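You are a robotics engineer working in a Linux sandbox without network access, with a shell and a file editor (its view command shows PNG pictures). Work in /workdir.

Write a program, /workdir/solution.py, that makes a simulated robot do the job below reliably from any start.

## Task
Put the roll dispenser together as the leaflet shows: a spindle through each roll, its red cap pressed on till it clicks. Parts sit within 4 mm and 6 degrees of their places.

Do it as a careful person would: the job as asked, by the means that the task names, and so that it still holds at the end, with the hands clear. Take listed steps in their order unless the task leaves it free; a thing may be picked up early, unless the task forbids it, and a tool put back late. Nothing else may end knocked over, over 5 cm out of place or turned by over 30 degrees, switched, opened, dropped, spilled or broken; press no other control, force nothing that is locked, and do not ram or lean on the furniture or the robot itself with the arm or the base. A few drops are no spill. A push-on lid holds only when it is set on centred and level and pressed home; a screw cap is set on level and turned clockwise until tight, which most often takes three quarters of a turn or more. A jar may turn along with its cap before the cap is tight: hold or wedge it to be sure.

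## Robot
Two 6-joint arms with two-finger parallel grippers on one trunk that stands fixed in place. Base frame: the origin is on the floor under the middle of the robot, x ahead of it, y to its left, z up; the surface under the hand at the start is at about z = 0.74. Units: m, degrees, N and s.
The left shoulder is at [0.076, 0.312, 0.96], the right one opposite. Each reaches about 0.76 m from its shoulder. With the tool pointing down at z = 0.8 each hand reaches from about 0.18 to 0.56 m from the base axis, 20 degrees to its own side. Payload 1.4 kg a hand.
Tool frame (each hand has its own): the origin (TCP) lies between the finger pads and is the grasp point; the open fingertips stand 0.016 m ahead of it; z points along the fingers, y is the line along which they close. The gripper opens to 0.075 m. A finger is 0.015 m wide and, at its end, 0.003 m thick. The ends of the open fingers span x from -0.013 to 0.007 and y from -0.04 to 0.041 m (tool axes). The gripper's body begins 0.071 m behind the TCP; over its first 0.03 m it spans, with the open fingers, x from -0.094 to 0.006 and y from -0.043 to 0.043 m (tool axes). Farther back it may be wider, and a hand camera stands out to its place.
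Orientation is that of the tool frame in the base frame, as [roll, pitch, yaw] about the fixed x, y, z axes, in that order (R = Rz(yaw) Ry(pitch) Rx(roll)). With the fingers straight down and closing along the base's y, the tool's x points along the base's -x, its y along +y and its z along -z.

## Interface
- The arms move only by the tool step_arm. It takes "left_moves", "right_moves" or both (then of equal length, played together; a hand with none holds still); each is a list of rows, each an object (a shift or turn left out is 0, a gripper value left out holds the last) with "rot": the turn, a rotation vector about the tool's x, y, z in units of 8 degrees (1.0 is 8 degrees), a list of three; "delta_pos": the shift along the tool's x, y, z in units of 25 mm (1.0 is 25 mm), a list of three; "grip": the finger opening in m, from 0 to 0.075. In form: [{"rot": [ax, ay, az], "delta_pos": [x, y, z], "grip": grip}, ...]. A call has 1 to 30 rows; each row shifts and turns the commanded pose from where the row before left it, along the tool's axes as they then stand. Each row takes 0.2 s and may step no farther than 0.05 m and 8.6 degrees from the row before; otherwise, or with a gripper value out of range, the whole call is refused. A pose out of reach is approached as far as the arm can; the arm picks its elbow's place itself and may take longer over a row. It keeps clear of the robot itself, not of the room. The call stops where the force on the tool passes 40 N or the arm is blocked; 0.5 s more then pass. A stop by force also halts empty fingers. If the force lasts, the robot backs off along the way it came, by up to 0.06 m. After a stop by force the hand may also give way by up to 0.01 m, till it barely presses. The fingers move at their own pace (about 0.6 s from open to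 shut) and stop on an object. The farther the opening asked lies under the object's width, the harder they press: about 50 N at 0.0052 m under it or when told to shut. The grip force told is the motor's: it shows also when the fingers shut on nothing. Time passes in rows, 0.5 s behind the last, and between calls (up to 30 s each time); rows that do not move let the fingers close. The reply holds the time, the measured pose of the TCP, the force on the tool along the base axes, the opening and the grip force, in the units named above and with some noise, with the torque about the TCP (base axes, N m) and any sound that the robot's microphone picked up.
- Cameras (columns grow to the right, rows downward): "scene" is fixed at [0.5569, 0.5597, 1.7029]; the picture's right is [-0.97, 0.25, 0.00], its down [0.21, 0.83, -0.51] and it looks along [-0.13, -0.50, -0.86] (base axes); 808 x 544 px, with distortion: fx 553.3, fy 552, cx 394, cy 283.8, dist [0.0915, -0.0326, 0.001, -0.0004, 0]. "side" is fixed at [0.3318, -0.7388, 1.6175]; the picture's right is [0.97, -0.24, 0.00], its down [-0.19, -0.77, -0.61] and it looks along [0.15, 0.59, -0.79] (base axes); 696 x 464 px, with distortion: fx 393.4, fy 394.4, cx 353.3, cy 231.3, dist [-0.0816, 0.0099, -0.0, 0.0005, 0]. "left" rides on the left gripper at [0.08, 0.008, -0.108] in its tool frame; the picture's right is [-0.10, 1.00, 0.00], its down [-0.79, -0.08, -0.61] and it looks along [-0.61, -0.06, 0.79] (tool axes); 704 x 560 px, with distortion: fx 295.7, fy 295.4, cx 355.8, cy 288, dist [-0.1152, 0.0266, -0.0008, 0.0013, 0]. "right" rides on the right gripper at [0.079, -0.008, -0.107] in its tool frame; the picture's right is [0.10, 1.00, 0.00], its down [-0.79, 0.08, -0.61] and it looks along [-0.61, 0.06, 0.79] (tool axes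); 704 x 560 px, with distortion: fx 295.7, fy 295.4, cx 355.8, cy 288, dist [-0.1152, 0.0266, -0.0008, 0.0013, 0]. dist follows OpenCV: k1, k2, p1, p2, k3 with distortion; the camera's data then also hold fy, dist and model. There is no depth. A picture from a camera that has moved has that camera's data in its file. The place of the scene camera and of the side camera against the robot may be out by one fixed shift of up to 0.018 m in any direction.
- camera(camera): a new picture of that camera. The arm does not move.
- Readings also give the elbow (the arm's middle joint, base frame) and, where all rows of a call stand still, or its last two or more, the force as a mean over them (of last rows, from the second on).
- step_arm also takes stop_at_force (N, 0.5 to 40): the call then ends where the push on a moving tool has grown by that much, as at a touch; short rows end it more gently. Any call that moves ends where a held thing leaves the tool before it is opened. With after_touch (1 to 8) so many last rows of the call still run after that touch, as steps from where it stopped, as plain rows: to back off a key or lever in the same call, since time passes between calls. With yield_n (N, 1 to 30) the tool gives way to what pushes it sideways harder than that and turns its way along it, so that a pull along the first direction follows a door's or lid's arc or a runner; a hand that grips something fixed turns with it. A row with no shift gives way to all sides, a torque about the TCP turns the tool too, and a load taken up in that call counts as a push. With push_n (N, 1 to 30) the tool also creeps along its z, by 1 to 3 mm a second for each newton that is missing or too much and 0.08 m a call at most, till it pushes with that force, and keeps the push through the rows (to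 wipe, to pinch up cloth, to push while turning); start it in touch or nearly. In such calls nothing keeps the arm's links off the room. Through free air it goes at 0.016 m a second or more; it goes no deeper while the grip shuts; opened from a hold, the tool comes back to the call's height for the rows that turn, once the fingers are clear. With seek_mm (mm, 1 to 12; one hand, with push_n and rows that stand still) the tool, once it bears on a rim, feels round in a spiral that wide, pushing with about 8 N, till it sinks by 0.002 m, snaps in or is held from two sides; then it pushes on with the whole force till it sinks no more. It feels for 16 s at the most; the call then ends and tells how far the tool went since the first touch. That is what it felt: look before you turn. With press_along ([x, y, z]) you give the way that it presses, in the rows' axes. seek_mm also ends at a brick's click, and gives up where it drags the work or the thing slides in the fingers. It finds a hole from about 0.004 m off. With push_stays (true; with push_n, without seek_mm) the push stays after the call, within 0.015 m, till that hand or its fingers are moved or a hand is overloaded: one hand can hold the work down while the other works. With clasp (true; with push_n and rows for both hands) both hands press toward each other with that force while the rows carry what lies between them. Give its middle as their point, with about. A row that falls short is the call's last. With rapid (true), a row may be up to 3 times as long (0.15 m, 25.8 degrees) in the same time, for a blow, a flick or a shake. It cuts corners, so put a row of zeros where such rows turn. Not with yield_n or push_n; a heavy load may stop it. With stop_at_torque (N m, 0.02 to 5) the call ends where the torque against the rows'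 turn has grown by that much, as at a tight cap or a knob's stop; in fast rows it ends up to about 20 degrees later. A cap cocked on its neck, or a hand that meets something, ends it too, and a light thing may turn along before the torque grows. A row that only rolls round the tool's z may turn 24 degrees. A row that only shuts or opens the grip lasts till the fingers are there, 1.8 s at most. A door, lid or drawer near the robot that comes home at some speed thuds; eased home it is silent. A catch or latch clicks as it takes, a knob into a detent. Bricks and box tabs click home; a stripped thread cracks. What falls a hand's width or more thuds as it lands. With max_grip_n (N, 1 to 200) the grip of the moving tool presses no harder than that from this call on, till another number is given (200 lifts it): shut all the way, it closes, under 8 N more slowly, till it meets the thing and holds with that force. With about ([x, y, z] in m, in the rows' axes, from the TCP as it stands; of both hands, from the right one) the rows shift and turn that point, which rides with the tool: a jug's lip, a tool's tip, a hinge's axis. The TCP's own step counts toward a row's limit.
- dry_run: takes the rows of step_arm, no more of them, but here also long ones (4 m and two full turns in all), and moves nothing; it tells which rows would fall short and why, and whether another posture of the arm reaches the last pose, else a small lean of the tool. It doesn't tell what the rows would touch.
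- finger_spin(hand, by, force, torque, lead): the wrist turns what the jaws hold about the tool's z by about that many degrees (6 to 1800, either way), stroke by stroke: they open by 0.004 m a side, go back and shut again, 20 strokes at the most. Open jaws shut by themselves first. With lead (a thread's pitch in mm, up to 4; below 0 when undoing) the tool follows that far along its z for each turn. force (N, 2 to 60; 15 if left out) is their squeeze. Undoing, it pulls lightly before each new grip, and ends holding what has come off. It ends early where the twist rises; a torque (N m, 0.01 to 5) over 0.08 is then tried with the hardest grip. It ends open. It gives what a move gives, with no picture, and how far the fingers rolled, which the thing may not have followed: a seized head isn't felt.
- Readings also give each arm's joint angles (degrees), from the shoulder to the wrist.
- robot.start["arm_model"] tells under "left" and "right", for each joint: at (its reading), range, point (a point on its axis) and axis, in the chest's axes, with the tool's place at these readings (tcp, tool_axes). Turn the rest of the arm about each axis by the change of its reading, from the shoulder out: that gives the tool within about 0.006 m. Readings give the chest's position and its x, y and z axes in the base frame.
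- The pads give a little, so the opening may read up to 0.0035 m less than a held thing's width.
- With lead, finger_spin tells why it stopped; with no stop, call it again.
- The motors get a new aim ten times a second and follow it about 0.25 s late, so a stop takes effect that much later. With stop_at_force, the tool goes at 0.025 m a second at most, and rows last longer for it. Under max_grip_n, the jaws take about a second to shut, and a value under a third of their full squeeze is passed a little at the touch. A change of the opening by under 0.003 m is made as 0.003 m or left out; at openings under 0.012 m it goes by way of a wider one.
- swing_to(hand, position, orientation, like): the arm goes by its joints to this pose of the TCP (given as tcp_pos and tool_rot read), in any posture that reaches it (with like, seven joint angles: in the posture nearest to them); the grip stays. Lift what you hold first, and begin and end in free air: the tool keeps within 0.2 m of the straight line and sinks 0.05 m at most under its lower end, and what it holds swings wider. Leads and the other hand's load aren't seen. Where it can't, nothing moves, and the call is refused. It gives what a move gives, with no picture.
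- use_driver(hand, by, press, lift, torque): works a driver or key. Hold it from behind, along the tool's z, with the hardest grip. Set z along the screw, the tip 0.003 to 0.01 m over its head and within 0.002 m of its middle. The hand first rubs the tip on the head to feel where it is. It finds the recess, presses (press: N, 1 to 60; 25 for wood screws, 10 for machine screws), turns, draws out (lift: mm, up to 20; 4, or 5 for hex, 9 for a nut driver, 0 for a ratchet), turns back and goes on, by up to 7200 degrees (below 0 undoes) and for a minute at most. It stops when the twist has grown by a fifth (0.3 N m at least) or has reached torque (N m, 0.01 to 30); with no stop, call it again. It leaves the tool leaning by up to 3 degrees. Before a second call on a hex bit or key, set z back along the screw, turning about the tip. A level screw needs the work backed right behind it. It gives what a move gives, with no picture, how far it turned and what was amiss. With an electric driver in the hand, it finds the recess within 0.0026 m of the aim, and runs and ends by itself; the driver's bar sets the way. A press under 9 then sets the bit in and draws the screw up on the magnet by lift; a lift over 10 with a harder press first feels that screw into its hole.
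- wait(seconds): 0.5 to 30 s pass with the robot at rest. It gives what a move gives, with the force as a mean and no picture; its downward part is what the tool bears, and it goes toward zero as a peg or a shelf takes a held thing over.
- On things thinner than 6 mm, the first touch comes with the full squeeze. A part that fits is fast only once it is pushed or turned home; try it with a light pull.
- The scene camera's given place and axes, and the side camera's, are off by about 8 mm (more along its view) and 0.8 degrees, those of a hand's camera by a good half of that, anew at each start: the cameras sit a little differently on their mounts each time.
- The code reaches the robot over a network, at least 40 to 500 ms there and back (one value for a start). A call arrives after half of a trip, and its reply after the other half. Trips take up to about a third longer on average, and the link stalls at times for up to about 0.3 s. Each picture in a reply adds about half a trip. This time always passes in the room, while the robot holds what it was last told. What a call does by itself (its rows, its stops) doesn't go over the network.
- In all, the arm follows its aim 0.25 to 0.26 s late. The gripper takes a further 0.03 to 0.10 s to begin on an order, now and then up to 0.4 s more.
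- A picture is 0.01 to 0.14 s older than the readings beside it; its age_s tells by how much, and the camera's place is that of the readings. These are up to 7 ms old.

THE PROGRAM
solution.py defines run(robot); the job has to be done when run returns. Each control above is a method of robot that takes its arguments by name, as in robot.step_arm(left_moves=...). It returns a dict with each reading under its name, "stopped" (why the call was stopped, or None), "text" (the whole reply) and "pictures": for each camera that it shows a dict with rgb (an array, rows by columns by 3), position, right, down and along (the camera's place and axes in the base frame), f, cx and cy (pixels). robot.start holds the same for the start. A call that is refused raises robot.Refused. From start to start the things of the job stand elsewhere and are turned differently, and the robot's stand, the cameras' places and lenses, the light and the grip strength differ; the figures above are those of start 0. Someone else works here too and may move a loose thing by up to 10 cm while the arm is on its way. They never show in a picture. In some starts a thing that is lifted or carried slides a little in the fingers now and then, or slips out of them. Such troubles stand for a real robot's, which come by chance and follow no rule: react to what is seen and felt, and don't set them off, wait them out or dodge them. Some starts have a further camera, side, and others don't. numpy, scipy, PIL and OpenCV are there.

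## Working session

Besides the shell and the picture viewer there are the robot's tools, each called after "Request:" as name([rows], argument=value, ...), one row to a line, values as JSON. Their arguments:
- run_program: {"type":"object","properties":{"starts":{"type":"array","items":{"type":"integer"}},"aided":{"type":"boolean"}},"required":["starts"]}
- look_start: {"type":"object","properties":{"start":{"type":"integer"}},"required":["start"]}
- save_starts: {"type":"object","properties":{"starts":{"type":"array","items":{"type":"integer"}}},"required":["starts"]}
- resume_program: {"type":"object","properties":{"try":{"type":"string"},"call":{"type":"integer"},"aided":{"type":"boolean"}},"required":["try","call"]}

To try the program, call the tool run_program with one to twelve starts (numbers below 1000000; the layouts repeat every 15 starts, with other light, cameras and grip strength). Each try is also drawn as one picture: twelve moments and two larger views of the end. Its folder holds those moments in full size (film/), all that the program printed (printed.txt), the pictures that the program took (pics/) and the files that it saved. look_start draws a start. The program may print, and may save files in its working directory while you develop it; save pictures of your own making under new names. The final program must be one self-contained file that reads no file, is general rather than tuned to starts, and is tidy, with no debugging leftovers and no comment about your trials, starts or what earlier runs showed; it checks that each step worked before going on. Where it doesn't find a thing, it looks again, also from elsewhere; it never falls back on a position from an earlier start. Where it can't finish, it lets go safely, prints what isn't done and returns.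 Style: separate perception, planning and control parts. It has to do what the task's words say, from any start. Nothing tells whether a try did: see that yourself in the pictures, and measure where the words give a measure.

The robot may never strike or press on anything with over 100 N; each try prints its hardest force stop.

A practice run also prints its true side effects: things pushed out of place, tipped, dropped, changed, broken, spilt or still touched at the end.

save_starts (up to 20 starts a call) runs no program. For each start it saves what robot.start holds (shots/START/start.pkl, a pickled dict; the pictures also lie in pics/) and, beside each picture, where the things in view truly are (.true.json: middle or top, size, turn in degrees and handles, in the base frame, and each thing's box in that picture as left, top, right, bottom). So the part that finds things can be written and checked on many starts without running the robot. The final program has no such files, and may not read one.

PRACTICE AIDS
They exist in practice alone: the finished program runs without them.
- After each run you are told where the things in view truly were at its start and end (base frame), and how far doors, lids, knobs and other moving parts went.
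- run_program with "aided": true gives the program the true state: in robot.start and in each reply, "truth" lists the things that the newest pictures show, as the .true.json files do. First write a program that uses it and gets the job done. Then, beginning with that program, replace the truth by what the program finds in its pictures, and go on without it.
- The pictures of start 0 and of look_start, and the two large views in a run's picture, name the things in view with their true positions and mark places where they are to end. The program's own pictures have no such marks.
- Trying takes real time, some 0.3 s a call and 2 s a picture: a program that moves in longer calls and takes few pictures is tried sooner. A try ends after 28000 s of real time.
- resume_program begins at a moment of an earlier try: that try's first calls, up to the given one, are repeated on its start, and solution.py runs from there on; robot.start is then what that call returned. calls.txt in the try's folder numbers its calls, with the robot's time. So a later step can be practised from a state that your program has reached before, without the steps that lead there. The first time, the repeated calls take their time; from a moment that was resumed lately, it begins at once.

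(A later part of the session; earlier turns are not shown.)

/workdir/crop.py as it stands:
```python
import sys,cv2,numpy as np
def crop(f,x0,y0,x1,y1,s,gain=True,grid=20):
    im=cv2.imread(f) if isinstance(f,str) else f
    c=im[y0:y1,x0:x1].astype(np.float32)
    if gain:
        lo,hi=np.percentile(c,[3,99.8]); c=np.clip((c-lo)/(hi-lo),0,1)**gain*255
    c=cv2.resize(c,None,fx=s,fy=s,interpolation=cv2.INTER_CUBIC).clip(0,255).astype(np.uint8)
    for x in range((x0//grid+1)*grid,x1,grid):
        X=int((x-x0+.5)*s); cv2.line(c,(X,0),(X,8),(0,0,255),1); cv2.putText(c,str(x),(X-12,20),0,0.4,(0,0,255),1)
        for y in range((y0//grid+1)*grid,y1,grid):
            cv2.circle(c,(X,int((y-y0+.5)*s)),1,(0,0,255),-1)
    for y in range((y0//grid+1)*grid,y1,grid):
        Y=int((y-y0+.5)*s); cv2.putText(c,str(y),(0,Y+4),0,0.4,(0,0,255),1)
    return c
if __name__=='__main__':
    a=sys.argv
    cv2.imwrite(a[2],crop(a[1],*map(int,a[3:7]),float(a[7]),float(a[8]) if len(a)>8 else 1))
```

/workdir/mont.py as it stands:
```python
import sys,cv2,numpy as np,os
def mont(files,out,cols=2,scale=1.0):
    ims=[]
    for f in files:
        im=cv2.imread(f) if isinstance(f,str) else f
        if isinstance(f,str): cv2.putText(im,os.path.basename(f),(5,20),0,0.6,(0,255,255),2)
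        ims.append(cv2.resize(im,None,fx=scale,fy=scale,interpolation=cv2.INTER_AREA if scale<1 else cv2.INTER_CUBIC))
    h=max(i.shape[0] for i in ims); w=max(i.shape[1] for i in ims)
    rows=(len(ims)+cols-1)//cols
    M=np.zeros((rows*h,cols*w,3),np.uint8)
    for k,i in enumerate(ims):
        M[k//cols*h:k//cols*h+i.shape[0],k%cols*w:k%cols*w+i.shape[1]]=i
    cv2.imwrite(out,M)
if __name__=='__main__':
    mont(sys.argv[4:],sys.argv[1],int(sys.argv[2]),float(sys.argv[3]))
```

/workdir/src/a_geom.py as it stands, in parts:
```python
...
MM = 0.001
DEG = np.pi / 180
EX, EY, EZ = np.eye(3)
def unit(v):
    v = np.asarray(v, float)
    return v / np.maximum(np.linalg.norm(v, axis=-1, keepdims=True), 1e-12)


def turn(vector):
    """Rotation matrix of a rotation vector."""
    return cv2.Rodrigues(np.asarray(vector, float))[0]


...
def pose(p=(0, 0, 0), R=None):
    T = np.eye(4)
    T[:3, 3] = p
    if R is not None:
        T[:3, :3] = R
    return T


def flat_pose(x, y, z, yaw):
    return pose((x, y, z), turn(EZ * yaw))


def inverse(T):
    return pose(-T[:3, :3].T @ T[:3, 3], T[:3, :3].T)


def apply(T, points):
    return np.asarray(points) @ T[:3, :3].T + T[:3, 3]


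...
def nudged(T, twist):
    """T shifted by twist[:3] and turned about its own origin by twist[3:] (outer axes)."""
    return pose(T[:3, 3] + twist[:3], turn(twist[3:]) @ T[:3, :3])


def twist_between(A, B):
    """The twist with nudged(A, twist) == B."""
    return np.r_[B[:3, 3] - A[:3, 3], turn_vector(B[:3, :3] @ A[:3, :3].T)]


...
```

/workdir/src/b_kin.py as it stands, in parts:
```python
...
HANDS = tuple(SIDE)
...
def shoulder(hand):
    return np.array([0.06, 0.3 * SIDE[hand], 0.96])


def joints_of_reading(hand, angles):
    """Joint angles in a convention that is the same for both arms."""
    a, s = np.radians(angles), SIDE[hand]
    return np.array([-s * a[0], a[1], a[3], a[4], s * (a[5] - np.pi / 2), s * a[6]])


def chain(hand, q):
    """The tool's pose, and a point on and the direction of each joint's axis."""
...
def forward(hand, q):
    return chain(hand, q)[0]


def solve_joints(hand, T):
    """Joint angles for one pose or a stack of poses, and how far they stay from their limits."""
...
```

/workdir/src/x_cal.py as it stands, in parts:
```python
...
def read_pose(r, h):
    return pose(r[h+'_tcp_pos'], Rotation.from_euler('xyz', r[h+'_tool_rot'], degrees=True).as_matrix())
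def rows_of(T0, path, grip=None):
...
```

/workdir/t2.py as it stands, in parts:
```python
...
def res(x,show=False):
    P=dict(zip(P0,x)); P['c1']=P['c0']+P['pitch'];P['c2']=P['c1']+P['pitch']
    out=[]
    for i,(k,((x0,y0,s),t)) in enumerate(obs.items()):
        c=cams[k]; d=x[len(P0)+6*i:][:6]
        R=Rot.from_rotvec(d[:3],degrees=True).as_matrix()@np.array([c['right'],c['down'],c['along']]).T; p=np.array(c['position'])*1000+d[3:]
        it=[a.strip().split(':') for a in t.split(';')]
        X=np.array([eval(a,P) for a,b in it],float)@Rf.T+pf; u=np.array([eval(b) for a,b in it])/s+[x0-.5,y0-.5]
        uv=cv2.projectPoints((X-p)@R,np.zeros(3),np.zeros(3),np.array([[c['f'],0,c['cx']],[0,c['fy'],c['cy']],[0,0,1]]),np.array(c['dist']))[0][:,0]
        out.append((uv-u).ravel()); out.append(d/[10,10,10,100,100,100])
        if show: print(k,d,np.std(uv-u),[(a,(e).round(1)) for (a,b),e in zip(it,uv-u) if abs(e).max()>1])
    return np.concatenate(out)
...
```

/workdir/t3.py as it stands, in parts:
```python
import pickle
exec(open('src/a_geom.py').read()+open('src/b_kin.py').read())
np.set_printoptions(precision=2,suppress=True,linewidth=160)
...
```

View /workdir/v/a.png

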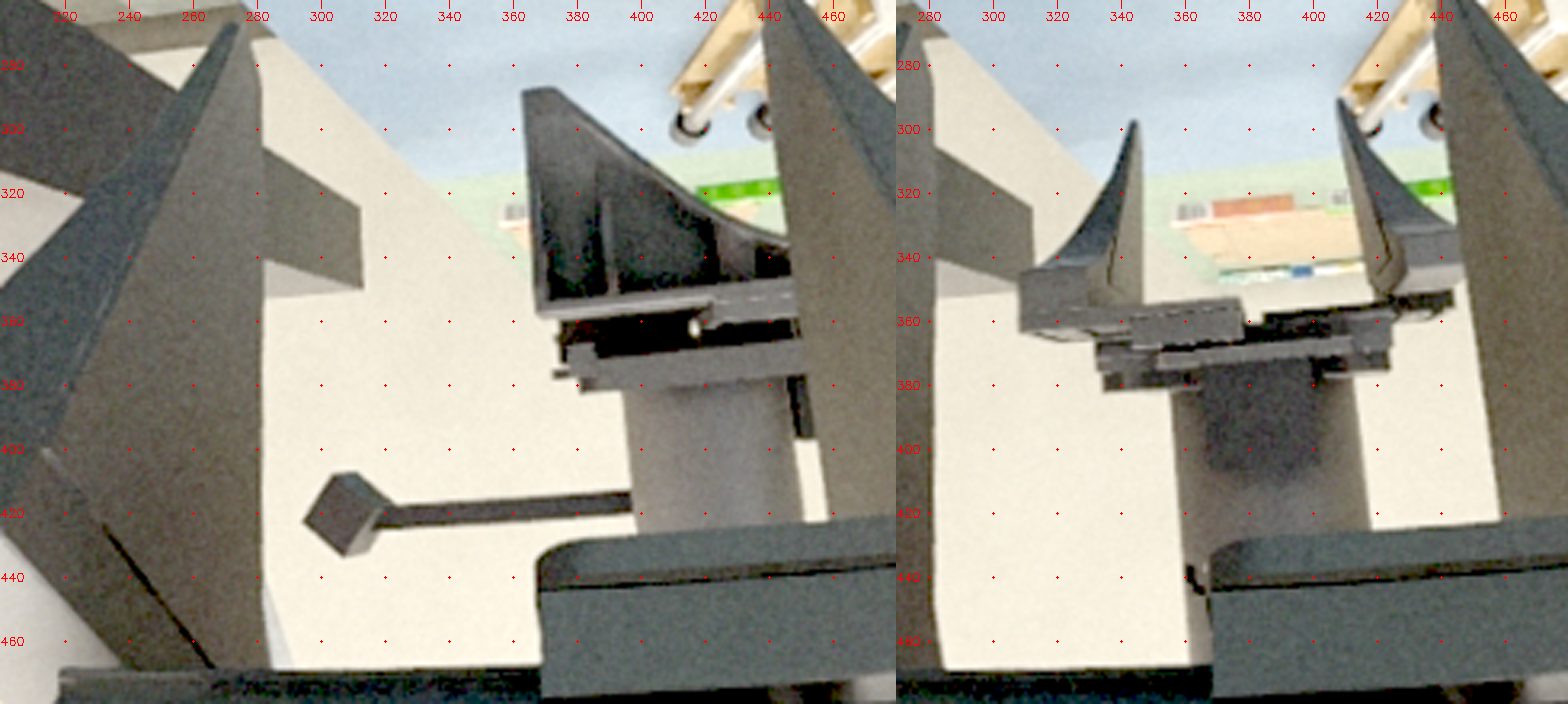

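View /workdir/v/b.png

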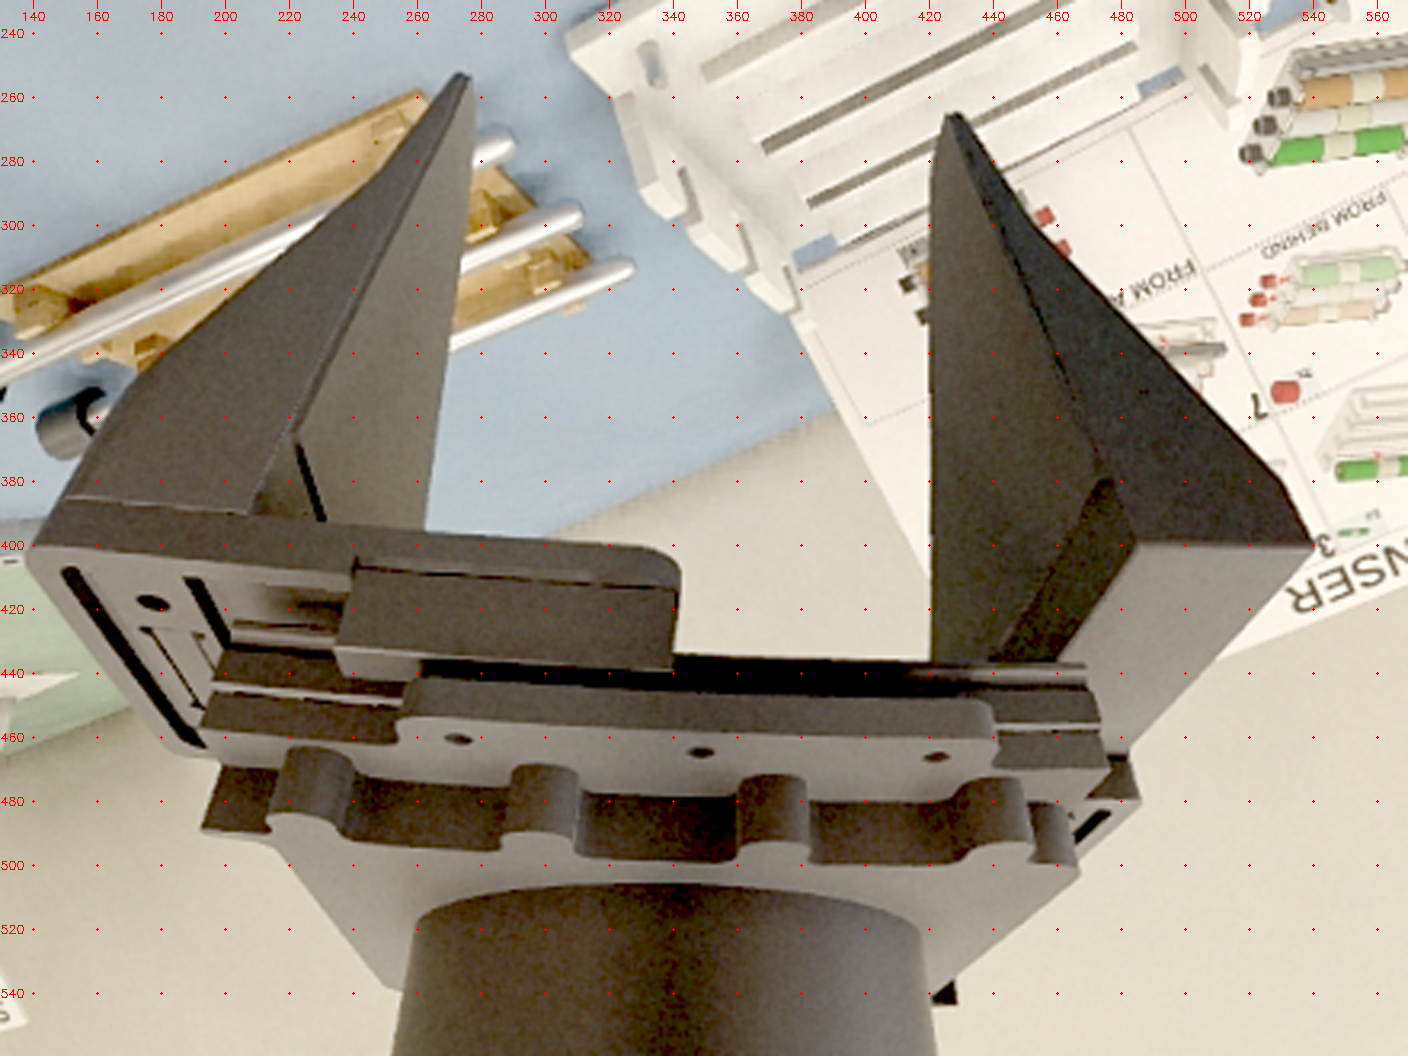

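```bash
cd /workdir/src; cat > c_shape.py <<'EOF'
# ======================================================================================
# Shapes of the parts and of the gripper
# ======================================================================================
class Shape:
    """Convex pieces (for hiding and for clearance) and the edges that a camera can see."""
    SPACING = 3 * MM

    def __init__(self):
        self.pieces, self.corners, self.creases, self.tubes = [], [], [], []

    def piece(self, corners):
        hull = ConvexHull(corners)
        planes = hull.equations[np.unique(hull.equations.round(6) + 0.0, axis=0, return_index=True)[1]]
        self.pieces.append(planes)
        self.corners.append(np.asarray(corners))
        return planes

    def hull(self, corners, colour):
        """A convex polyhedron; corners in mm."""
        corners = np.array(corners, float) * MM
        planes = self.piece(corners)
        touches = np.abs(corners @ planes[:, :3].T + planes[:, 3]) < 1e-7
        for i, j in itertools.combinations(range(len(corners)), 2):
            faces = np.flatnonzero(touches[i] & touches[j])
            if len(faces) == 2 and planes[faces[0], :3] @ planes[faces[1], :3] < 0.9:
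                for point in self.along(corners[i], corners[j]):
                    self.creases.append((point, unit(corners[j] - corners[i]), *planes[faces, :3], colour))
        return self

    def box(self, xs, ys, zs, colour):
        return self.hull(list(itertools.product(xs, ys, zs)), colour)

    def prism(self, xs, section, colour):
        return self.hull([(x, y, z) for x in xs for y, z in section], colour)

    def turned(self, profile, colour, T=np.eye(4), solid=True):
        """A surface of revolution about T's x axis: (x, radius) in mm, outside to the left of the line."""
        profile = np.array(profile, float) * MM
        steps = unit(np.diff(profile, axis=0))
        normals = np.c_[-steps[:, 1], steps[:, 0]]
        axis = T[:3, 0]

        def spokes(count):
            angles = np.arange(count) * 2 * np.pi / count
            return np.outer(np.cos(angles), T[:3, 1]) + np.outer(np.sin(angles), T[:3, 2])
        for (x, r), before, after in zip(profile[1:-1], normals, normals[1:]):
            for spoke in spokes(24 if r < 12 * MM else 48):
                self.creases.append((T[:3, 3] + x * axis + r * spoke, np.cross(axis, spoke),
                                     before[0] * axis + before[1] * spoke, after[0] * axis + after[1] * spoke, colour))
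        for (x0, r0), (x1, r1) in zip(profile, profile[1:]):
            if r0 == r1 and x1 > x0:
                self.tubes.append((self.along(T[:3, 3] + x0 * axis, T[:3, 3] + x1 * axis), axis, r0, colour))
        if solid:
            ends = profile[profile[:, 1] == profile[:, 1].max()]
            self.piece(np.vstack([T[:3, 3] + x * axis + r * spokes(12) for x, r in ends]))
        return self

    def along(self, a, b):
        count = max(1, int(np.linalg.norm(b - a) / self.SPACING + 0.37))
        return a + np.outer((np.arange(count) + 0.5) / count, b - a)

    def done(self):
        """Packs the pieces into one array and drops the edges where two of them join."""
        most = max(map(len, self.pieces))
        self.planes = np.array([np.resize(p, (most, 4)) for p in self.pieces])
        corners = np.vstack(self.corners)
        self.low, self.high = corners.min(0), corners.max(0)
        point, tangent, n1, n2, colour = (np.array(c) for c in zip(*self.creases))
        apart = 0.3 * MM * unit(n1 - n2)
        keep = np.minimum(self.distance(point + apart), self.distance(point - apart)) > -0.05 * MM
        self.creases = [c[keep] for c in (point, tangent, n1, n2, colour)]
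        return self

    def distance(self, points):
        """Distance of points from the nearest piece (never too large; below zero inside)."""
        flat = self.planes.reshape(-1, 4)
        heights = points @ flat[:, :3].T + flat[:, 3]
        return heights.reshape(len(points), *self.planes.shape[:2]).max(2).min(1)

    def hides(self, points, eye, grown=-0.3 * MM):
        """Which points lie behind a piece as seen from the eye."""
        flat = self.planes.reshape(-1, 4)
        size = (len(points), *self.planes.shape[:2])
        height = (points @ flat[:, :3].T + flat[:, 3] - grown).reshape(size)
        slope = ((eye - points) @ flat[:, :3].T).reshape(size)
        cut = -height / np.where(np.abs(slope) < 1e-9, 1e-9, slope)
        enter = np.where(slope <= -1e-9, cut, 0).max(2)
        leave = np.where(slope > -1e-9, cut, 1).min(2)
        return (np.maximum(enter, 0) < leave).any(1)

    def outline(self, eye):
        """Edge points that face the eye: place, direction, way out (zero for inner edges), colour."""
        point, tangent, n1, n2, colour = self.creases
        view = unit(eye - point)
        f1, f2 = (view * n1).sum(1), (view * n2).sum(1)
        seen = np.maximum(f1, f2) > 0.05
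        rim = np.minimum(f1, f2) < 0
        seen &= rim | (np.minimum(f1, f2) > 0.1)
        parts = [(point[seen], tangent[seen], (unit(n1 + n2) * rim[:, None])[seen], colour[seen])]
        for centres, axis, radius, colour in self.tubes:
            toward = eye - centres[0] - axis * (axis @ (eye - centres[0]))
            ratio = radius / np.linalg.norm(toward)
            if ratio < 0.9:
                for sign in (1, -1):
                    out = ratio * unit(toward) + sign * np.sqrt(1 - ratio ** 2) * np.cross(axis, unit(toward))
                    same = np.ones((len(centres), 1))
                    parts.append((centres + radius * out, same * axis, same * out, np.full(len(centres), colour)))
        return [np.concatenate(c) for c in zip(*parts)]


UPRIGHT = turn(EY * -np.pi / 2)
EOF
cat > /workdir/shapes_dev.py <<'EOF'
def frame_shape(tb=12,xi=105,yw=-74,c0=-44,pitch=60,hs=7.3,zs=28.5,ch=4,px=90,py=-89,pz=30,pr=4,pt=3,L=80,a=20,za=23,b=24,zb=23,f=10.7,g=14,xo=113,yb=104,yf=-104,top=58):
    s=Shape().box((-xo,xo),(yf,yb),(0,tb),'pale')
    C=[c0+k*pitch for k in range(3)]
    ends=[yw]+[c+d for c in C for d in (-hs,hs)]+[yb]
    for side in (1,-1):
        xs=(side*xi,side*xo)
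        s.box(xs,(yw,yb),(tb,zs),'pale')
        for y0,y1 in zip(ends[::2],ends[1::2]):
            s.prism(xs,[(y0,zs),(y1,zs),(y1,top-ch),(y1-ch,top),(y0+ch,top),(y0,top-ch)],'pale')
        s.turned([(tb,pr),(pz-3,pr),(pz,pt),(pz,0)],'steel',pose((side*px*MM,py*MM,0),UPRIGHT))
        for c in C:
            s.prism((-L,L),[(c+side*y,z) for y,z in [(f,tb),(a,za),(b,zb),(g,tb)]],'pale')
    return s.done()
EOF
cat > /workdir/eng.py <<'EOF'
import pickle,json,glob
for f in ('src/a_geom.py','src/b_kin.py','src/c_shape.py','shapes_dev.py'): exec(open('/workdir/'+f).read())
np.set_printoptions(precision=2,suppress=True,linewidth=170)
def cam_pose(p): return pose(p['position'],Rotation.from_matrix(np.array([p['right'],p['down'],p['along']]).T).as_matrix())
def project(p,X):
    x,y=X[...,0]/X[...,2],X[...,1]/X[...,2]; k1,k2,p1,p2,_=p['dist']; r=x*x+y*y; d=1+k1*r+k2*r*r
    return np.stack([p['f']*(x*d+2*p1*x*y+p2*(r+2*x*x))+p['cx'],p['fy']*(y*d+p1*(r+2*y*y)+2*p2*x*y)+p['cy']],-1)
def sample(img,u):
    return cv2.remap(img,u[...,0].astype(np.float32),u[...,1].astype(np.float32),cv2.INTER_LINEAR,borderMode=cv2.BORDER_REPLICATE)
def prep(p):
    if 'mix' not in p:
        f=cv2.GaussianBlur(p['rgb'].astype(np.float32),(0,0),0.7); p['mix']=f-0.5*f.mean(2,keepdims=True); p['lum']=f.mean(2)
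        p['blue']=np.log((f[...,2]+4)/(f[...,0]+4))
def edges(p,S,T,mask=None):
    """T: shape->camera"""
    eye=inverse(T)[:3,3]; X,t,o,c=S.outline(eye); Xc=apply(T,X); u=project(p,Xc)
    ok=~S.hides(X,eye)&(Xc[:,2]>0.03)&(u>5).all(1)&(u[:,0]<698)&(u[:,1]<554)&(np.abs(Xc[:,:2]/Xc[:,2:]).max(1)<1.6)
    if mask is not None: ok&=sample(mask,u[None])[0]<0.01
    tt=project(p,apply(T,X+t*1e-4))-u; ok&=np.linalg.norm(tt,axis=1)>0.3e-4*p['f']/Xc[:,2]; tt=unit(tt); n=np.c_[-tt[:,1],tt[:,0]]
    d=((project(p,apply(T,X+o*1e-4))-u)*n).sum(1); n*=np.where(d<0,-1,1)[:,None]
    return np.flatnonzero(ok),X[ok],u[ok],n[ok],o[ok].any(1)
def search(p,u,n,R,sig):
    s=np.arange(-R-1,R+1.01,0.5); t=np.c_[n[:,1],-n[:,0]]
    prof=sum(sample(p['mix'],u[:,None]+n[:,None]*s[:,None]+t[:,None]*k) for k in (-1,0,1))/3
    g=np.linalg.norm(prof[:,2:]-prof[:,:-2],axis=2); s=s[1:-1]
    pk=(g[:,1:-1]>=g[:,2:])&(g[:,1:-1]>g[:,:-2])&(g[:,1:-1]>2.0)
    sc=np.where(pk,np.sqrt(g[:,1:-1])*np.exp(-.5*(s[1:-1]/sig)**2),0); i=sc.argmax(1)+1; r=np.arange(len(u))
    a,b,c=g[r,i-1],g[r,i],g[r,i+1]
    return s[i]+.25*(a-c)/np.minimum(a-2*b+c,-1e-6),np.where(sc.max(1)>0,np.minimum(b/8,1),0)
def jac(p,T,X):
    J=[]
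    u=project(p,apply(T,X))
    for k in range(6):
        d=np.zeros(6); d[k]=1e-5; J.append((project(p,apply(nudged(T,d),X))-u)/1e-5)
    return np.stack(J,-1)
def fine(p,S,T,mask,sched=((6,4),(4,2.5),(3,1.5),(2,1),(2,1)),prior=(.02,.02,.02,.1,.1,.1)):
    T0=T
    for R,sig in sched:
        idx,X,u,n,rim=edges(p,S,T,mask); d,w=search(p,u,n,R,sig); J=np.einsum('ni,nik->nk',n,jac(p,T,X)); x=np.zeros(6); e=twist_between(T0,T); L=np.diag(1/np.square(prior))
        for it in range(6):
            r=d-J@x; W=w/(1+(r/(sig*.5))**2)**2; x=np.linalg.solve(J.T@(J*W[:,None])+L,J.T@(W*d)-L@e)
        T=nudged(T,x)
    return T,(w*(np.abs(r)<1)).sum()/len(r),np.sqrt((W*r*r).sum()/W.sum()),len(r)
def draw(p,items,z=1):
    im=cv2.resize(p['rgb'][:,:,::-1],None,fx=z,fy=z,interpolation=cv2.INTER_CUBIC)
    for S,T,mask in items:
        idx,X,u,n,rim=edges(p,S,T,mask)
        for a,b in zip(u,rim): cv2.circle(im,tuple(((a+.5)*z*16-8).astype(int).tolist()),10,(255,0,255) if b else (0,0,255),-1,shift=4)
    return im
def darkmask(p):
    m=(p['lum']<75)&(np.abs(p['blue'])<0.3); m[:230]=0
    m=cv2.morphologyEx(m.astype(np.uint8),cv2.MORPH_OPEN,np.ones((5,5),np.uint8)); m[430:]=1
    return cv2.dilate(m,np.ones((11,11),np.uint8)).astype(np.float32)
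def coarse(p,S,T,mask,P,sig,rng):
    for lvl,(k,off) in enumerate(((1,8),(.45,4),(.2,2),(.1,1.5))):
        idx,X,u,n,rim=edges(p,S,T,mask); sel=np.flatnonzero(rim); sel=rng.permutation(sel)[:250]
        J=jac(p,T,X[sel]); D=rng.normal(size=(3000,6))*sig*k; D[0]=0
        U=u[sel]+np.einsum('nik,mk->mni',J,D); Pb=cv2.GaussianBlur(P,(0,0),off*.6)
        sc=(sample(Pb,U-n[sel]*off)-sample(Pb,U+n[sel]*off)).mean(1)
        T=nudged(T,D[np.argsort(-sc)[:8]].mean(0))
    return T
def truth(start):
    T={}
    for f in glob.glob(f'/workdir/shots/{start}/pics/*.true.json'):
        for t in json.load(open(f))['things']:
            if 'centre' in t: T[(t['name'],tuple(t['centre']))]=t
    return [T[k] for k in sorted(T)]
def tpose(t): return flat_pose(*t['centre'][:2],0.74,t['yaw']*DEG)
def read_pose(r,h): return pose(r[h+'_tcp_pos'],Rotation.from_euler('xyz',r[h+'_tool_rot'],degrees=True).as_matrix())
EOF
cd /workdir; cat > t6.py <<'EOF'
exec(open('eng.py').read())
from mont import mont
import time
S=frame_shape(); print(len(S.creases[0]),S.planes.shape)
log=pickle.load(open('runs/004_start2/log.pkl','rb'))
F=tpose([t for t in truth(2) if t['name']=='dispenser frame'][0]); rng=np.random.default_rng(0)
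out=[];ims=[]
for i,(h,r,p,tag) in enumerate(log[1:]):
    prep(p); m=darkmask(p); C=cam_pose(p); T=inverse(C)@F
    b0=np.median(p['blue'][:150]); P=(np.clip((0.08-p['blue'])/0.08,0,1)*(p['blue']>-0.3)*np.clip((p['lum']-90)/40,0,1)).astype(np.float32)
    t=time.time(); best=None
    for k in range(2):
        T1=coarse(p,S,T,m,P,np.array([.012,.012,.015,.05,.05,.05]),rng); res=fine(p,S,T1,m)
        if best is None or res[1]>best[1]: best=res
    T1,q,rms,n=best; Ct=F@inverse(T1); tool=read_pose(r,h); tt=Ct@inverse(C)@tool
    print(i+1,h,tag,joints_of_reading(h,r[h+'_joint angles']).__mul__(1/DEG).round(0),twist_between(tool,tt)/([MM]*3+[DEG]*3),'%.2f %.2f %d'%(q,rms,n))
    out.append((h,r,p,T1,m,q)); ims.append(draw(p,[(S,T1,m)],2))
pickle.dump([(h,r,{k:v for k,v in p.items() if k not in('mix','lum','blue')},T1,q) for h,r,p,T1,m,q in out],open('fit4.pkl','wb'))
mont([ims[i][:700,300:1300] for i in (3,5,22,26)],'v/a.png',2,0.9)
EOF
python3 t6.py
```

```text
1976 (19, 14, 4)
1 right rand [ 37.   4. 124.  27.  -9. -70.] [-4.09 -0.81 -2.11 -1.46 -0.09 -0.15] 0.71 0.25 1365
2 right rand [ 38.  21.  95.  48. -12. -65.] [-4.35 -0.3  -1.21 -1.46 -0.13 -0.12] 0.71 0.24 1295
3 right rand [ 42.  12. 108.  48. -24. -62.] [-4.59  0.26 -2.17 -1.41 -0.25  0.08] 0.70 0.26 1316
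4 right rand [ -2.  38.  76.  71.  26. -47.] [ 0.19  2.49  4.72 -0.7   0.42 -0.07] 0.83 0.19 1543
5 right rand [ 24.   4. 118.  38.  -5. -31.] [-6.71 -1.01 -0.65 -0.74  0.34  0.08] 0.70 0.25 1196
6 right rand [13. 45. 63. 55. 21. -1.] [-6.04 -2.32  0.18 -0.78  0.83 -0.16] 0.78 0.21 1490
7 right rand [ -3.  -3. 131.  20.  33.   3.] [ -7.26 -14.69  -0.72   0.58   1.16   0.69] 0.62 0.28 1449
8 right rand [ 50.  24. 116.   9. -33.  35.] [-4.18 -9.38 -1.52 -1.54  0.24  0.09] 0.73 0.25 1270
9 right rand [16. 23. 90. 43.  5. 41.] [-5.61 -5.57 -0.33 -0.7   1.    0.01] 0.73 0.22 1338
10 right rand [26. 49. 52. 69. 10. 43.] [-3.83 -6.69  0.22 -1.31  0.64  0.05] 0.80 0.19 1268
11 right rand [ 41.  44.  69.  48. -23.  47.] [-3.78 -7.25 -0.36 -1.35  0.77  0.17] 0.81 0.19 956
12 right rand [ 50.  20. 112.  18. -17.  52.] [ -2.47 -11.87  -2.45  -1.41   0.34   0.27] 0.77 0.23 1111
13 right rand [14. 25. 89. 35. 21. 68.] [-3.78 -9.01 -5.29 -0.1   1.1   0.15] 0.75 0.19 1376
14 right rand [36. 45. 69. 58. -5. 93.] [ 1.08 -8.02  1.28 -1.14  0.57  0.12] 0.87 0.17 1134
15 right ref [ 31.  37.  78.  56.  -6. -30.] [-6.22 -0.09  0.12 -1.39  0.24  0.23] 0.72 0.24 1025
16 right back [ 30.  37.  78.  57.  -5. -30.] [-5.1  -1.65  0.23 -1.4   0.27 -0.07] 0.72 0.24 1021
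17 right back [ 30.  36.  79.  56.  -5. -31.] [-5.93 -0.24  0.35 -1.15  0.17  0.21] 0.72 0.24 1049
18 right back [ 31.  37.  78.  58.  -6. -30.] [-5.78 -0.13  0.14 -1.36  0.24  0.1 ] 0.73 0.24 1033
19 right back [ 30.  36.  79.  56.  -5. -29.] [-5.49 -1.5   0.54 -1.3   0.12 -0.02] 0.72 0.23 1026
20 right back [ 31.  36.  79.  56.  -5. -30.] [-5.67 -0.42  0.17 -1.32  0.29  0.05] 0.72 0.23 1011
21 right back [ 30.  36.  78.  57.  -6. -31.] [-5.36 -0.85  0.67 -1.38  0.17 -0.  ] 0.74 0.24 1043
22 left rand [-15.  16. 114.  30. -25. -90.] [  2.89  -9.35 -12.73   5.07  -0.85  -2.76] 0.72 0.22 1237
23 left rand [-25.  25.  93.  42. -21. -76.] [  3.29  -7.39 -13.34   4.69  -1.23  -2.98] 0.76 0.20 1331
24 left rand [-26.  35.  72.  66. -13. -73.] [  2.87  -4.25 -11.31   4.32  -0.65  -3.89] 0.74 0.20 1271
25 left rand [-21.  32.  75.  48. -14. -64.] [  3.87  -5.24 -14.33   5.    -0.45  -2.72] 0.74 0.19 1208
26 left rand [-37.  58.  44.  77. -13. -53.] [  2.68  -1.84 -12.23   3.71  -1.07  -4.58] 0.76 0.21 1075
27 left rand [-50.  32.  71.  52.  -2. -24.] [  7.26   0.22 -11.73   4.73  -1.84  -3.23] 0.81 0.22 929
28 left rand [-48.  43.  55.  70.  15.  -7.] [ 8.03 -0.85 -8.21  5.49 -0.72 -3.71] 0.78 0.22 1252
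29 left rand [ -9.   7. 115.  45. -20.  31.] [  2.01  -1.39 -15.15   4.64   0.15  -3.38] 0.72 0.28 1174
30 left rand [-40.  19.  99.  38.  10.  63.] [  7.4    3.46 -13.79   5.58  -0.55  -2.89] 0.68 0.25 1372
31 left rand [-34.  16. 119.  16.   6.  72.] [  6.83   2.79 -16.54   5.69  -0.39  -2.57] 0.66 0.26 1282
32 left rand [-29.  16. 123.   4. -14.  92.] [  6.96  -3.28 -21.01   5.1   -0.99  -2.11] 0.67 0.25 1112
33 left rand [-40.  54.  44.  55.  16.  99.] [  5.45   2.45 -17.04   6.01  -0.04  -2.6 ] 0.80 0.19 1092
34 left rand [-13.  35.  76.  67. -24. 106.] [ -3.61  -3.75 -19.58   3.72  -0.23  -4.17] 0.84 0.15 926
35 left rand [-26.  52.  42.  70.  -3. 108.] [ -0.14   0.01 -18.94   4.9    0.08  -3.6 ] 0.84 0.18 1127
36 left ref [-30.  36.  79.  56.   5.  30.] [  5.85   3.66 -11.6    4.83   0.5   -3.81] 0.74 0.25 943
37 left back [-30.  36.  79.  57.   5.  29.] [  5.66   3.58 -10.42   5.09   0.73  -3.79] 0.72 0.26 834
38 left back [-30.  36.  79.  56.   5.  30.] [  4.9    1.54 -10.15   5.03   0.48  -3.94] 0.73 0.25 929
39 left back [-30.  36.  79.  56.   5.  29.] [  6.     3.03 -10.51   5.04   0.46  -3.77] 0.74 0.24 962
40 left back [-31.  37.  78.  57.   5.  31.] [  4.68   1.86 -10.84   4.94   0.61  -4.01] 0.73 0.25 886
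41 left back [-30.  36.  78.  57.   6.  30.] [  5.51   3.15 -10.81   5.     0.45  -3.88] 0.75 0.25 940
42 left back [-31.  36.  79.  56.   5.  29.] [  5.73   3.06 -11.29   4.84   0.41  -3.89] 0.74 0.24 925
43 left see [-18.   2. 124.  40. -38. -67.] [  6.52   4.45 -15.5    3.41  -1.41  -3.71] 0.60 0.27 1349
44 left see [-18.   2. 124.  40. -38. -67.] [  9.5   12.02 -17.8    2.73  -1.45  -4.58] 0.58 0.28 1340
45 left see [-18.   2. 124.  40. -38. -67.] [  6.2    4.94 -15.09   3.43  -1.4   -3.73] 0.60 0.27 1349
```

View /workdir/v/a.png

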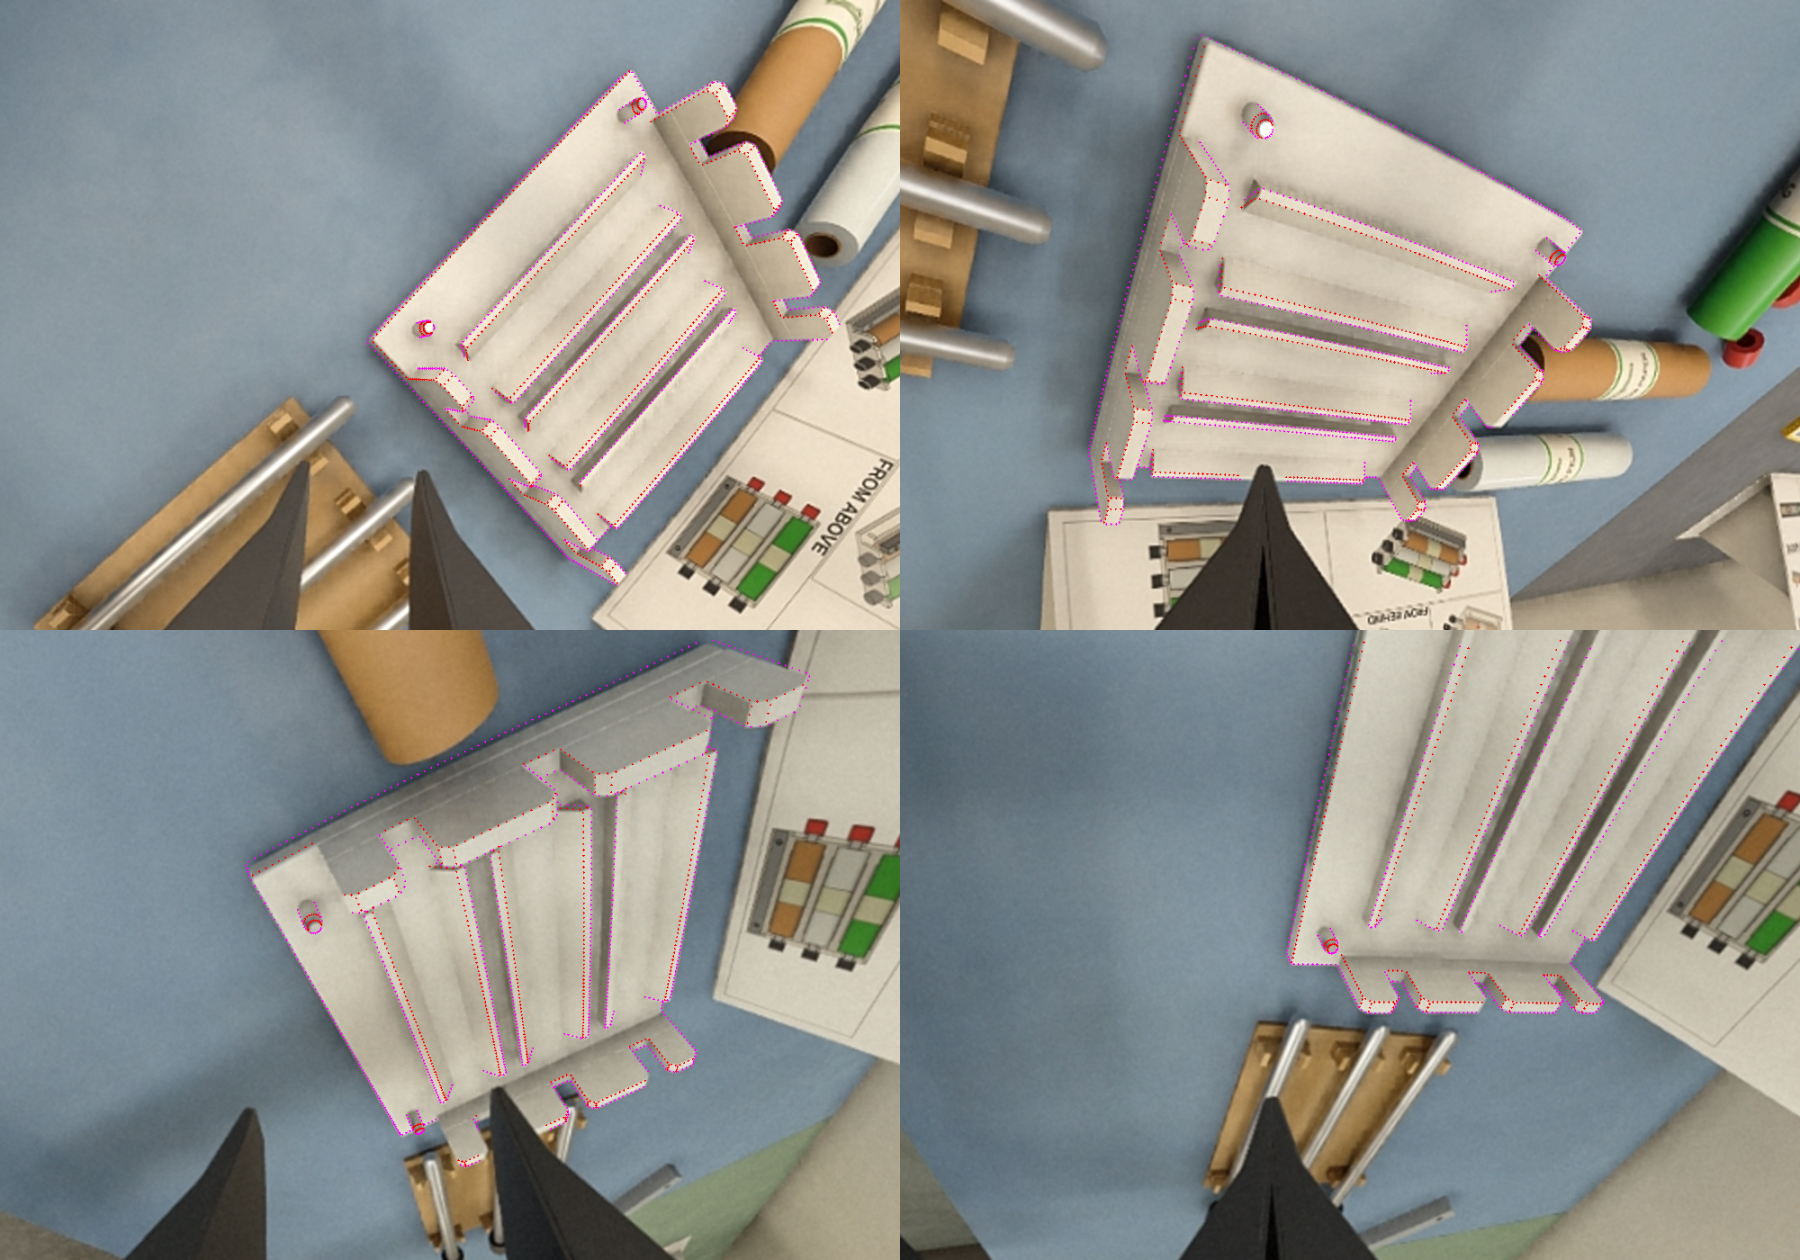

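```bash
cd /workdir; cat >> eng.py <<'EOF'
from scipy.spatial import cKDTree
import inspect
def defaults(fn): return {k:v.default for k,v in inspect.signature(fn).parameters.items()}
def refine(fn,names,views,iters=4,R=2,sig=1.2,P=None,prior=(.02,.02,.02,.1,.1,.1),pp=3.):
    """views: list of [p,T,mask]"""
    P=P or defaults(fn)
    for it in range(iters):
        S=fn(**P); Ss=[fn(**{**P,k:P[k]+1e-3}) for k in names]; A=np.eye(len(names))/pp**2; b=np.zeros(len(names)); tot=[]
        for v in views:
            p,T,m=v; T=v[1]=fine(p,S,T,m,((R,sig),),prior)[0]
            idx,X,u,n,rim=edges(p,S,T,m); d,w=search(p,u,n,R,sig); J=np.einsum('ni,nik->nk',n,jac(p,T,X)); eye=inverse(T)[:3,3]; K=[]
            for s in Ss:
                X2=s.outline(eye)[0]; dd,ii=cKDTree(X2).query(X); K.append(((project(p,apply(T,X2[ii]))-u)*n).sum(1)/1e-3*(dd<2e-5))
            K=np.array(K).T; W=w/(1+(d/(sig*.6))**2)**2; H=np.linalg.inv(J.T@(J*W[:,None])+np.diag(1/np.square(prior)))
            K=K-J@H@(J.T@(K*W[:,None])); A+=K.T@(K*W[:,None]); b+=K.T@(W*d); tot.append(np.sqrt((W*d*d).sum()/W.sum()))
        for k,x in zip(names,np.linalg.solve(A,b)): P[k]+=x
    print('rms %.3f'%np.mean(tot),{k:(round(float(P[k]),2),round(float(s),2)) for k,s in zip(names,np.sqrt(np.diag(np.linalg.inv(A))))})
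    return P
EOF
cat > t7.py <<'EOF'
exec(open('eng.py').read())
fit=pickle.load(open('fit4.pkl','rb'))
views=[]
for h,r,p,T,q in fit: prep(p); views.append([p,T,darkmask(p)])
use=[v for i,v in enumerate(views) if i<15 or 21<=i<36]
P=refine(frame_shape,'tb xi yw c0 pitch hs zs ch px py pz pr pt L a za b zb f g yb top'.split(),use,5)
S=frame_shape(**P)
F=tpose([t for t in truth(2) if t['name']=='dispenser frame'][0])
out=[(h,r,{k:x for k,x in p.items() if k not in('mix','lum','blue','rgb')},fine(p,S,v[1],v[2],((2,1),(2,1)))[0]) for (h,r,p,T,q),v in zip(fit,views)]
pickle.dump(out,open('fit4b.pkl','wb'))
EOF
python3 t7.py
cat > t8.py <<'EOF'
exec(open('eng.py').read())
from scipy.optimize import least_squares
D=pickle.load(open('fit4b.pkl','rb'))[:42]
F0=tpose([t for t in truth(2) if t['name']=='dispenser frame'][0])
def gravity(h,q):
    T,P,A=chain(h,q); tip=apply(T,(-.044,0,-.08))
    ms=[(1.3,(P[1]+P[2])/2,1),(0.95,(P[2]+P[3])/2,2),(.45,P[3],3),(.4,P[4],4),(.75,tip,5)]
    return np.array([sum(m*np.cross(c-P[j],-9.81*EZ)@A[j] for m,c,k in ms if k>=j) for j in range(6)])
rows=[]
for h,r,p,T in D:
    tool=read_pose(r,h); q=solve_joints(h,tool)[0]; rows.append((h,q,inverse(tool)@cam_pose(p),T,gravity(h,q),np.array(r[h+'_wrist_force'])))
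print(np.array([x[4] for x in rows]).std(0),np.array([x[4] for x in rows]).mean(0))
for h in HANDS: print(np.std([x[2][:3,3]/MM for x in rows if x[0]==h],0))
def res(x,mode,show=False):
    F=nudged(F0,np.r_[x[:2],0,0,0,x[2]]); out=[x[:3]/[.0005,.0005,.005]]
    par={}
    for i,h in enumerate(HANDS):
        y=x[3+24*i:][:24]; par[h]=y; out+=[y[:6]/(3*DEG),y[6:12]/([.005]*3+[.01]*3),y[12:18]/(.5*DEG if mode>0 else 1e-6),y[18:24]/([.01]*3+[.03]*3 if mode>1 else 1e-6)]
        if show: print(h,'off',y[:6]/DEG,'mount',y[6:12]/([MM]*3+[DEG]*3),'\n  sag',y[12:18]/DEG,'base',y[18:]/([MM]*3+[DEG]*3))
    E=[]
    for h,q,M,T,g,f in rows:
        y=par[h]; B=nudged(pose(shoulder(h)),y[18:24])@inverse(pose(shoulder(h)))
        C=B@forward(h,q+y[:6]+y[12:18]*g)@nudged(M,y[6:12]); A=C@T
        E.append(twist_between(A,F)/([MM]*3+[DEG]*3))
    E=np.array(E)
    if show: print('res',E.std(0),'\n',E[14:21].T,'\n',E[35:42].T) if mode==1 else print('res',E.std(0))
    return np.concatenate(out+[(E/[1,1,1,.15,.15,.15]).ravel()])
for mode in (0,1,2):
    r=least_squares(res,np.zeros(51),args=(mode,),x_scale=.01); print(mode,r.cost); res(r.x,mode,True)
EOF
python3 t8.py
```

```text
rms 0.212 {'tb': (9.64, 0.06), 'xi': (105.03, 0.03), 'yw': (-74.0, 0.06), 'c0': (-44.01, 0.04), 'pitch': (60.06, 0.03), 'hs': (7.6, 0.03), 'zs': (24.99, 0.09), 'ch': (3.95, 0.05), 'px': (89.98, 0.04), 'py': (-89.05, 0.05), 'pz': (27.5, 0.08), 'pr': (3.91, 0.03), 'pt': (2.33, 0.03), 'L': (79.85, 0.04), 'a': (19.98, 0.02), 'za': (20.73, 0.07), 'b': (24.09, 0.02), 'zb': (20.51, 0.07), 'f': (9.45, 0.22), 'g': (12.32, 0.46), 'yb': (104.05, 0.09), 'top': (54.57, 0.07)}
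[0.   1.76 0.21 0.23 0.15 0.  ] [ 0.    9.47  5.33  0.38  0.03 -0.  ]
[0.43 0.44 0.17]
[0.45 0.52 0.22]
0 264.950529487674
left off [-1.22  1.95 -1.68  1.82  3.7  -3.47] mount [-3.37 -0.77  9.13 -0.11  0.23  0.12] 
  sag [ 0. -0.  0.  0.  0.  0.] base [ 0. -0. -0.  0. -0. -0.]
right off [ 0.09  0.56  0.31  0.21 -0.94 -0.05] mount [ 5.47  2.43 -3.17 -0.26 -0.32 -0.04] 
  sag [ 0. -0.  0.  0. -0.  0.] base [ 0.  0. -0. -0. -0.  0.]
res [1.13 1.37 1.47 0.28 0.14 0.21]
1 191.96416747333095
left off [-1.13  2.41 -3.06  2.01  3.68 -3.59] mount [-3.2  -0.68 10.83 -0.1   0.24  0.13] 
  sag [ 0.   -0.04  0.16  0.62  0.17 -0.  ] base [ 0. -0.  0.  0. -0. -0.]
right off [ 0.1   1.38  0.05  0.01 -0.91 -0.08] mount [ 5.87  1.85 -4.71 -0.22 -0.33 -0.04] 
  sag [-0.   -0.03 -0.05  0.4  -1.23  0.  ] base [-0.  0. -0. -0. -0.  0.]
res [0.85 1.31 1.07 0.22 0.14 0.19] 
 [[-1.19  0.16 -0.75 -0.75  0.04 -0.56 -0.01]
 [ 0.97 -1.42  1.25  0.55 -0.83  0.4  -0.43]
 [-0.52 -0.68  0.19 -0.5   0.44 -0.48  0.19]
 [-0.17 -0.17  0.03 -0.11 -0.12 -0.11 -0.09]
 [ 0.01  0.   -0.07  0.01 -0.12 -0.03 -0.15]
 [ 0.04 -0.22  0.06 -0.06 -0.19 -0.09 -0.15]] 
 [[ 0.75  0.68 -0.5   0.99 -0.68  0.42  0.29]
 [ 0.68  0.94 -1.72  0.32 -1.45  0.01 -0.11]
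 [-0.06 -0.26  1.03  0.72 -0.02  0.43  0.56]
 [ 0.04  0.09  0.01  0.02  0.    0.05 -0.05]
 [ 0.14  0.19  0.04  0.01  0.16  0.02  0.08]
 [ 0.25  0.2  -0.03  0.16  0.01  0.1   0.1 ]]
2 98.54763799262778
left off [-0.63  0.11 -0.9   2.23  3.11 -3.53] mount [-3.19 -0.55  8.69 -0.09  0.18  0.13] 
  sag [-0.    0.01  0.07  0.33  0.47  0.  ] base [ 5.76 -6.61 -6.31  0.6  -0.16 -0.21]
right off [ 0.38  2.1  -1.09  0.52 -0.3  -0.5 ] mount [ 5.43  0.79 -6.1  -0.28 -0.22 -0.01] 
  sag [-0.   -0.02  0.12  0.22 -0.05 -0.  ] base [ 2.52 -3.75 -4.69 -0.27 -1.35  0.13]
res [0.63 1.24 0.44 0.15 0.08 0.15]
```

```bash
cd /workdir; cat > t5.py <<'EOF'
import cv2,numpy as np
from crop import crop
P='runs/003_start4/pics/'
L=[('026_right',110,35,0.5),('023_right',355,5,1),('047_left',535,115,.7),('049_left',448,145,.7),('052_left',268,80,.7),('047_left',5,170,1),('028_right',550,115,1),('026_right',225,40,1)]
ims=[crop(P+f+'.png',x,y,x+100,y+100,4.5,g) for f,x,y,g in L]
cv2.imwrite('v/a.png',np.vstack([np.hstack(ims[:4]),np.hstack(ims[4:])]))
EOF
python3 t5.py
```

```text
(no output)
```

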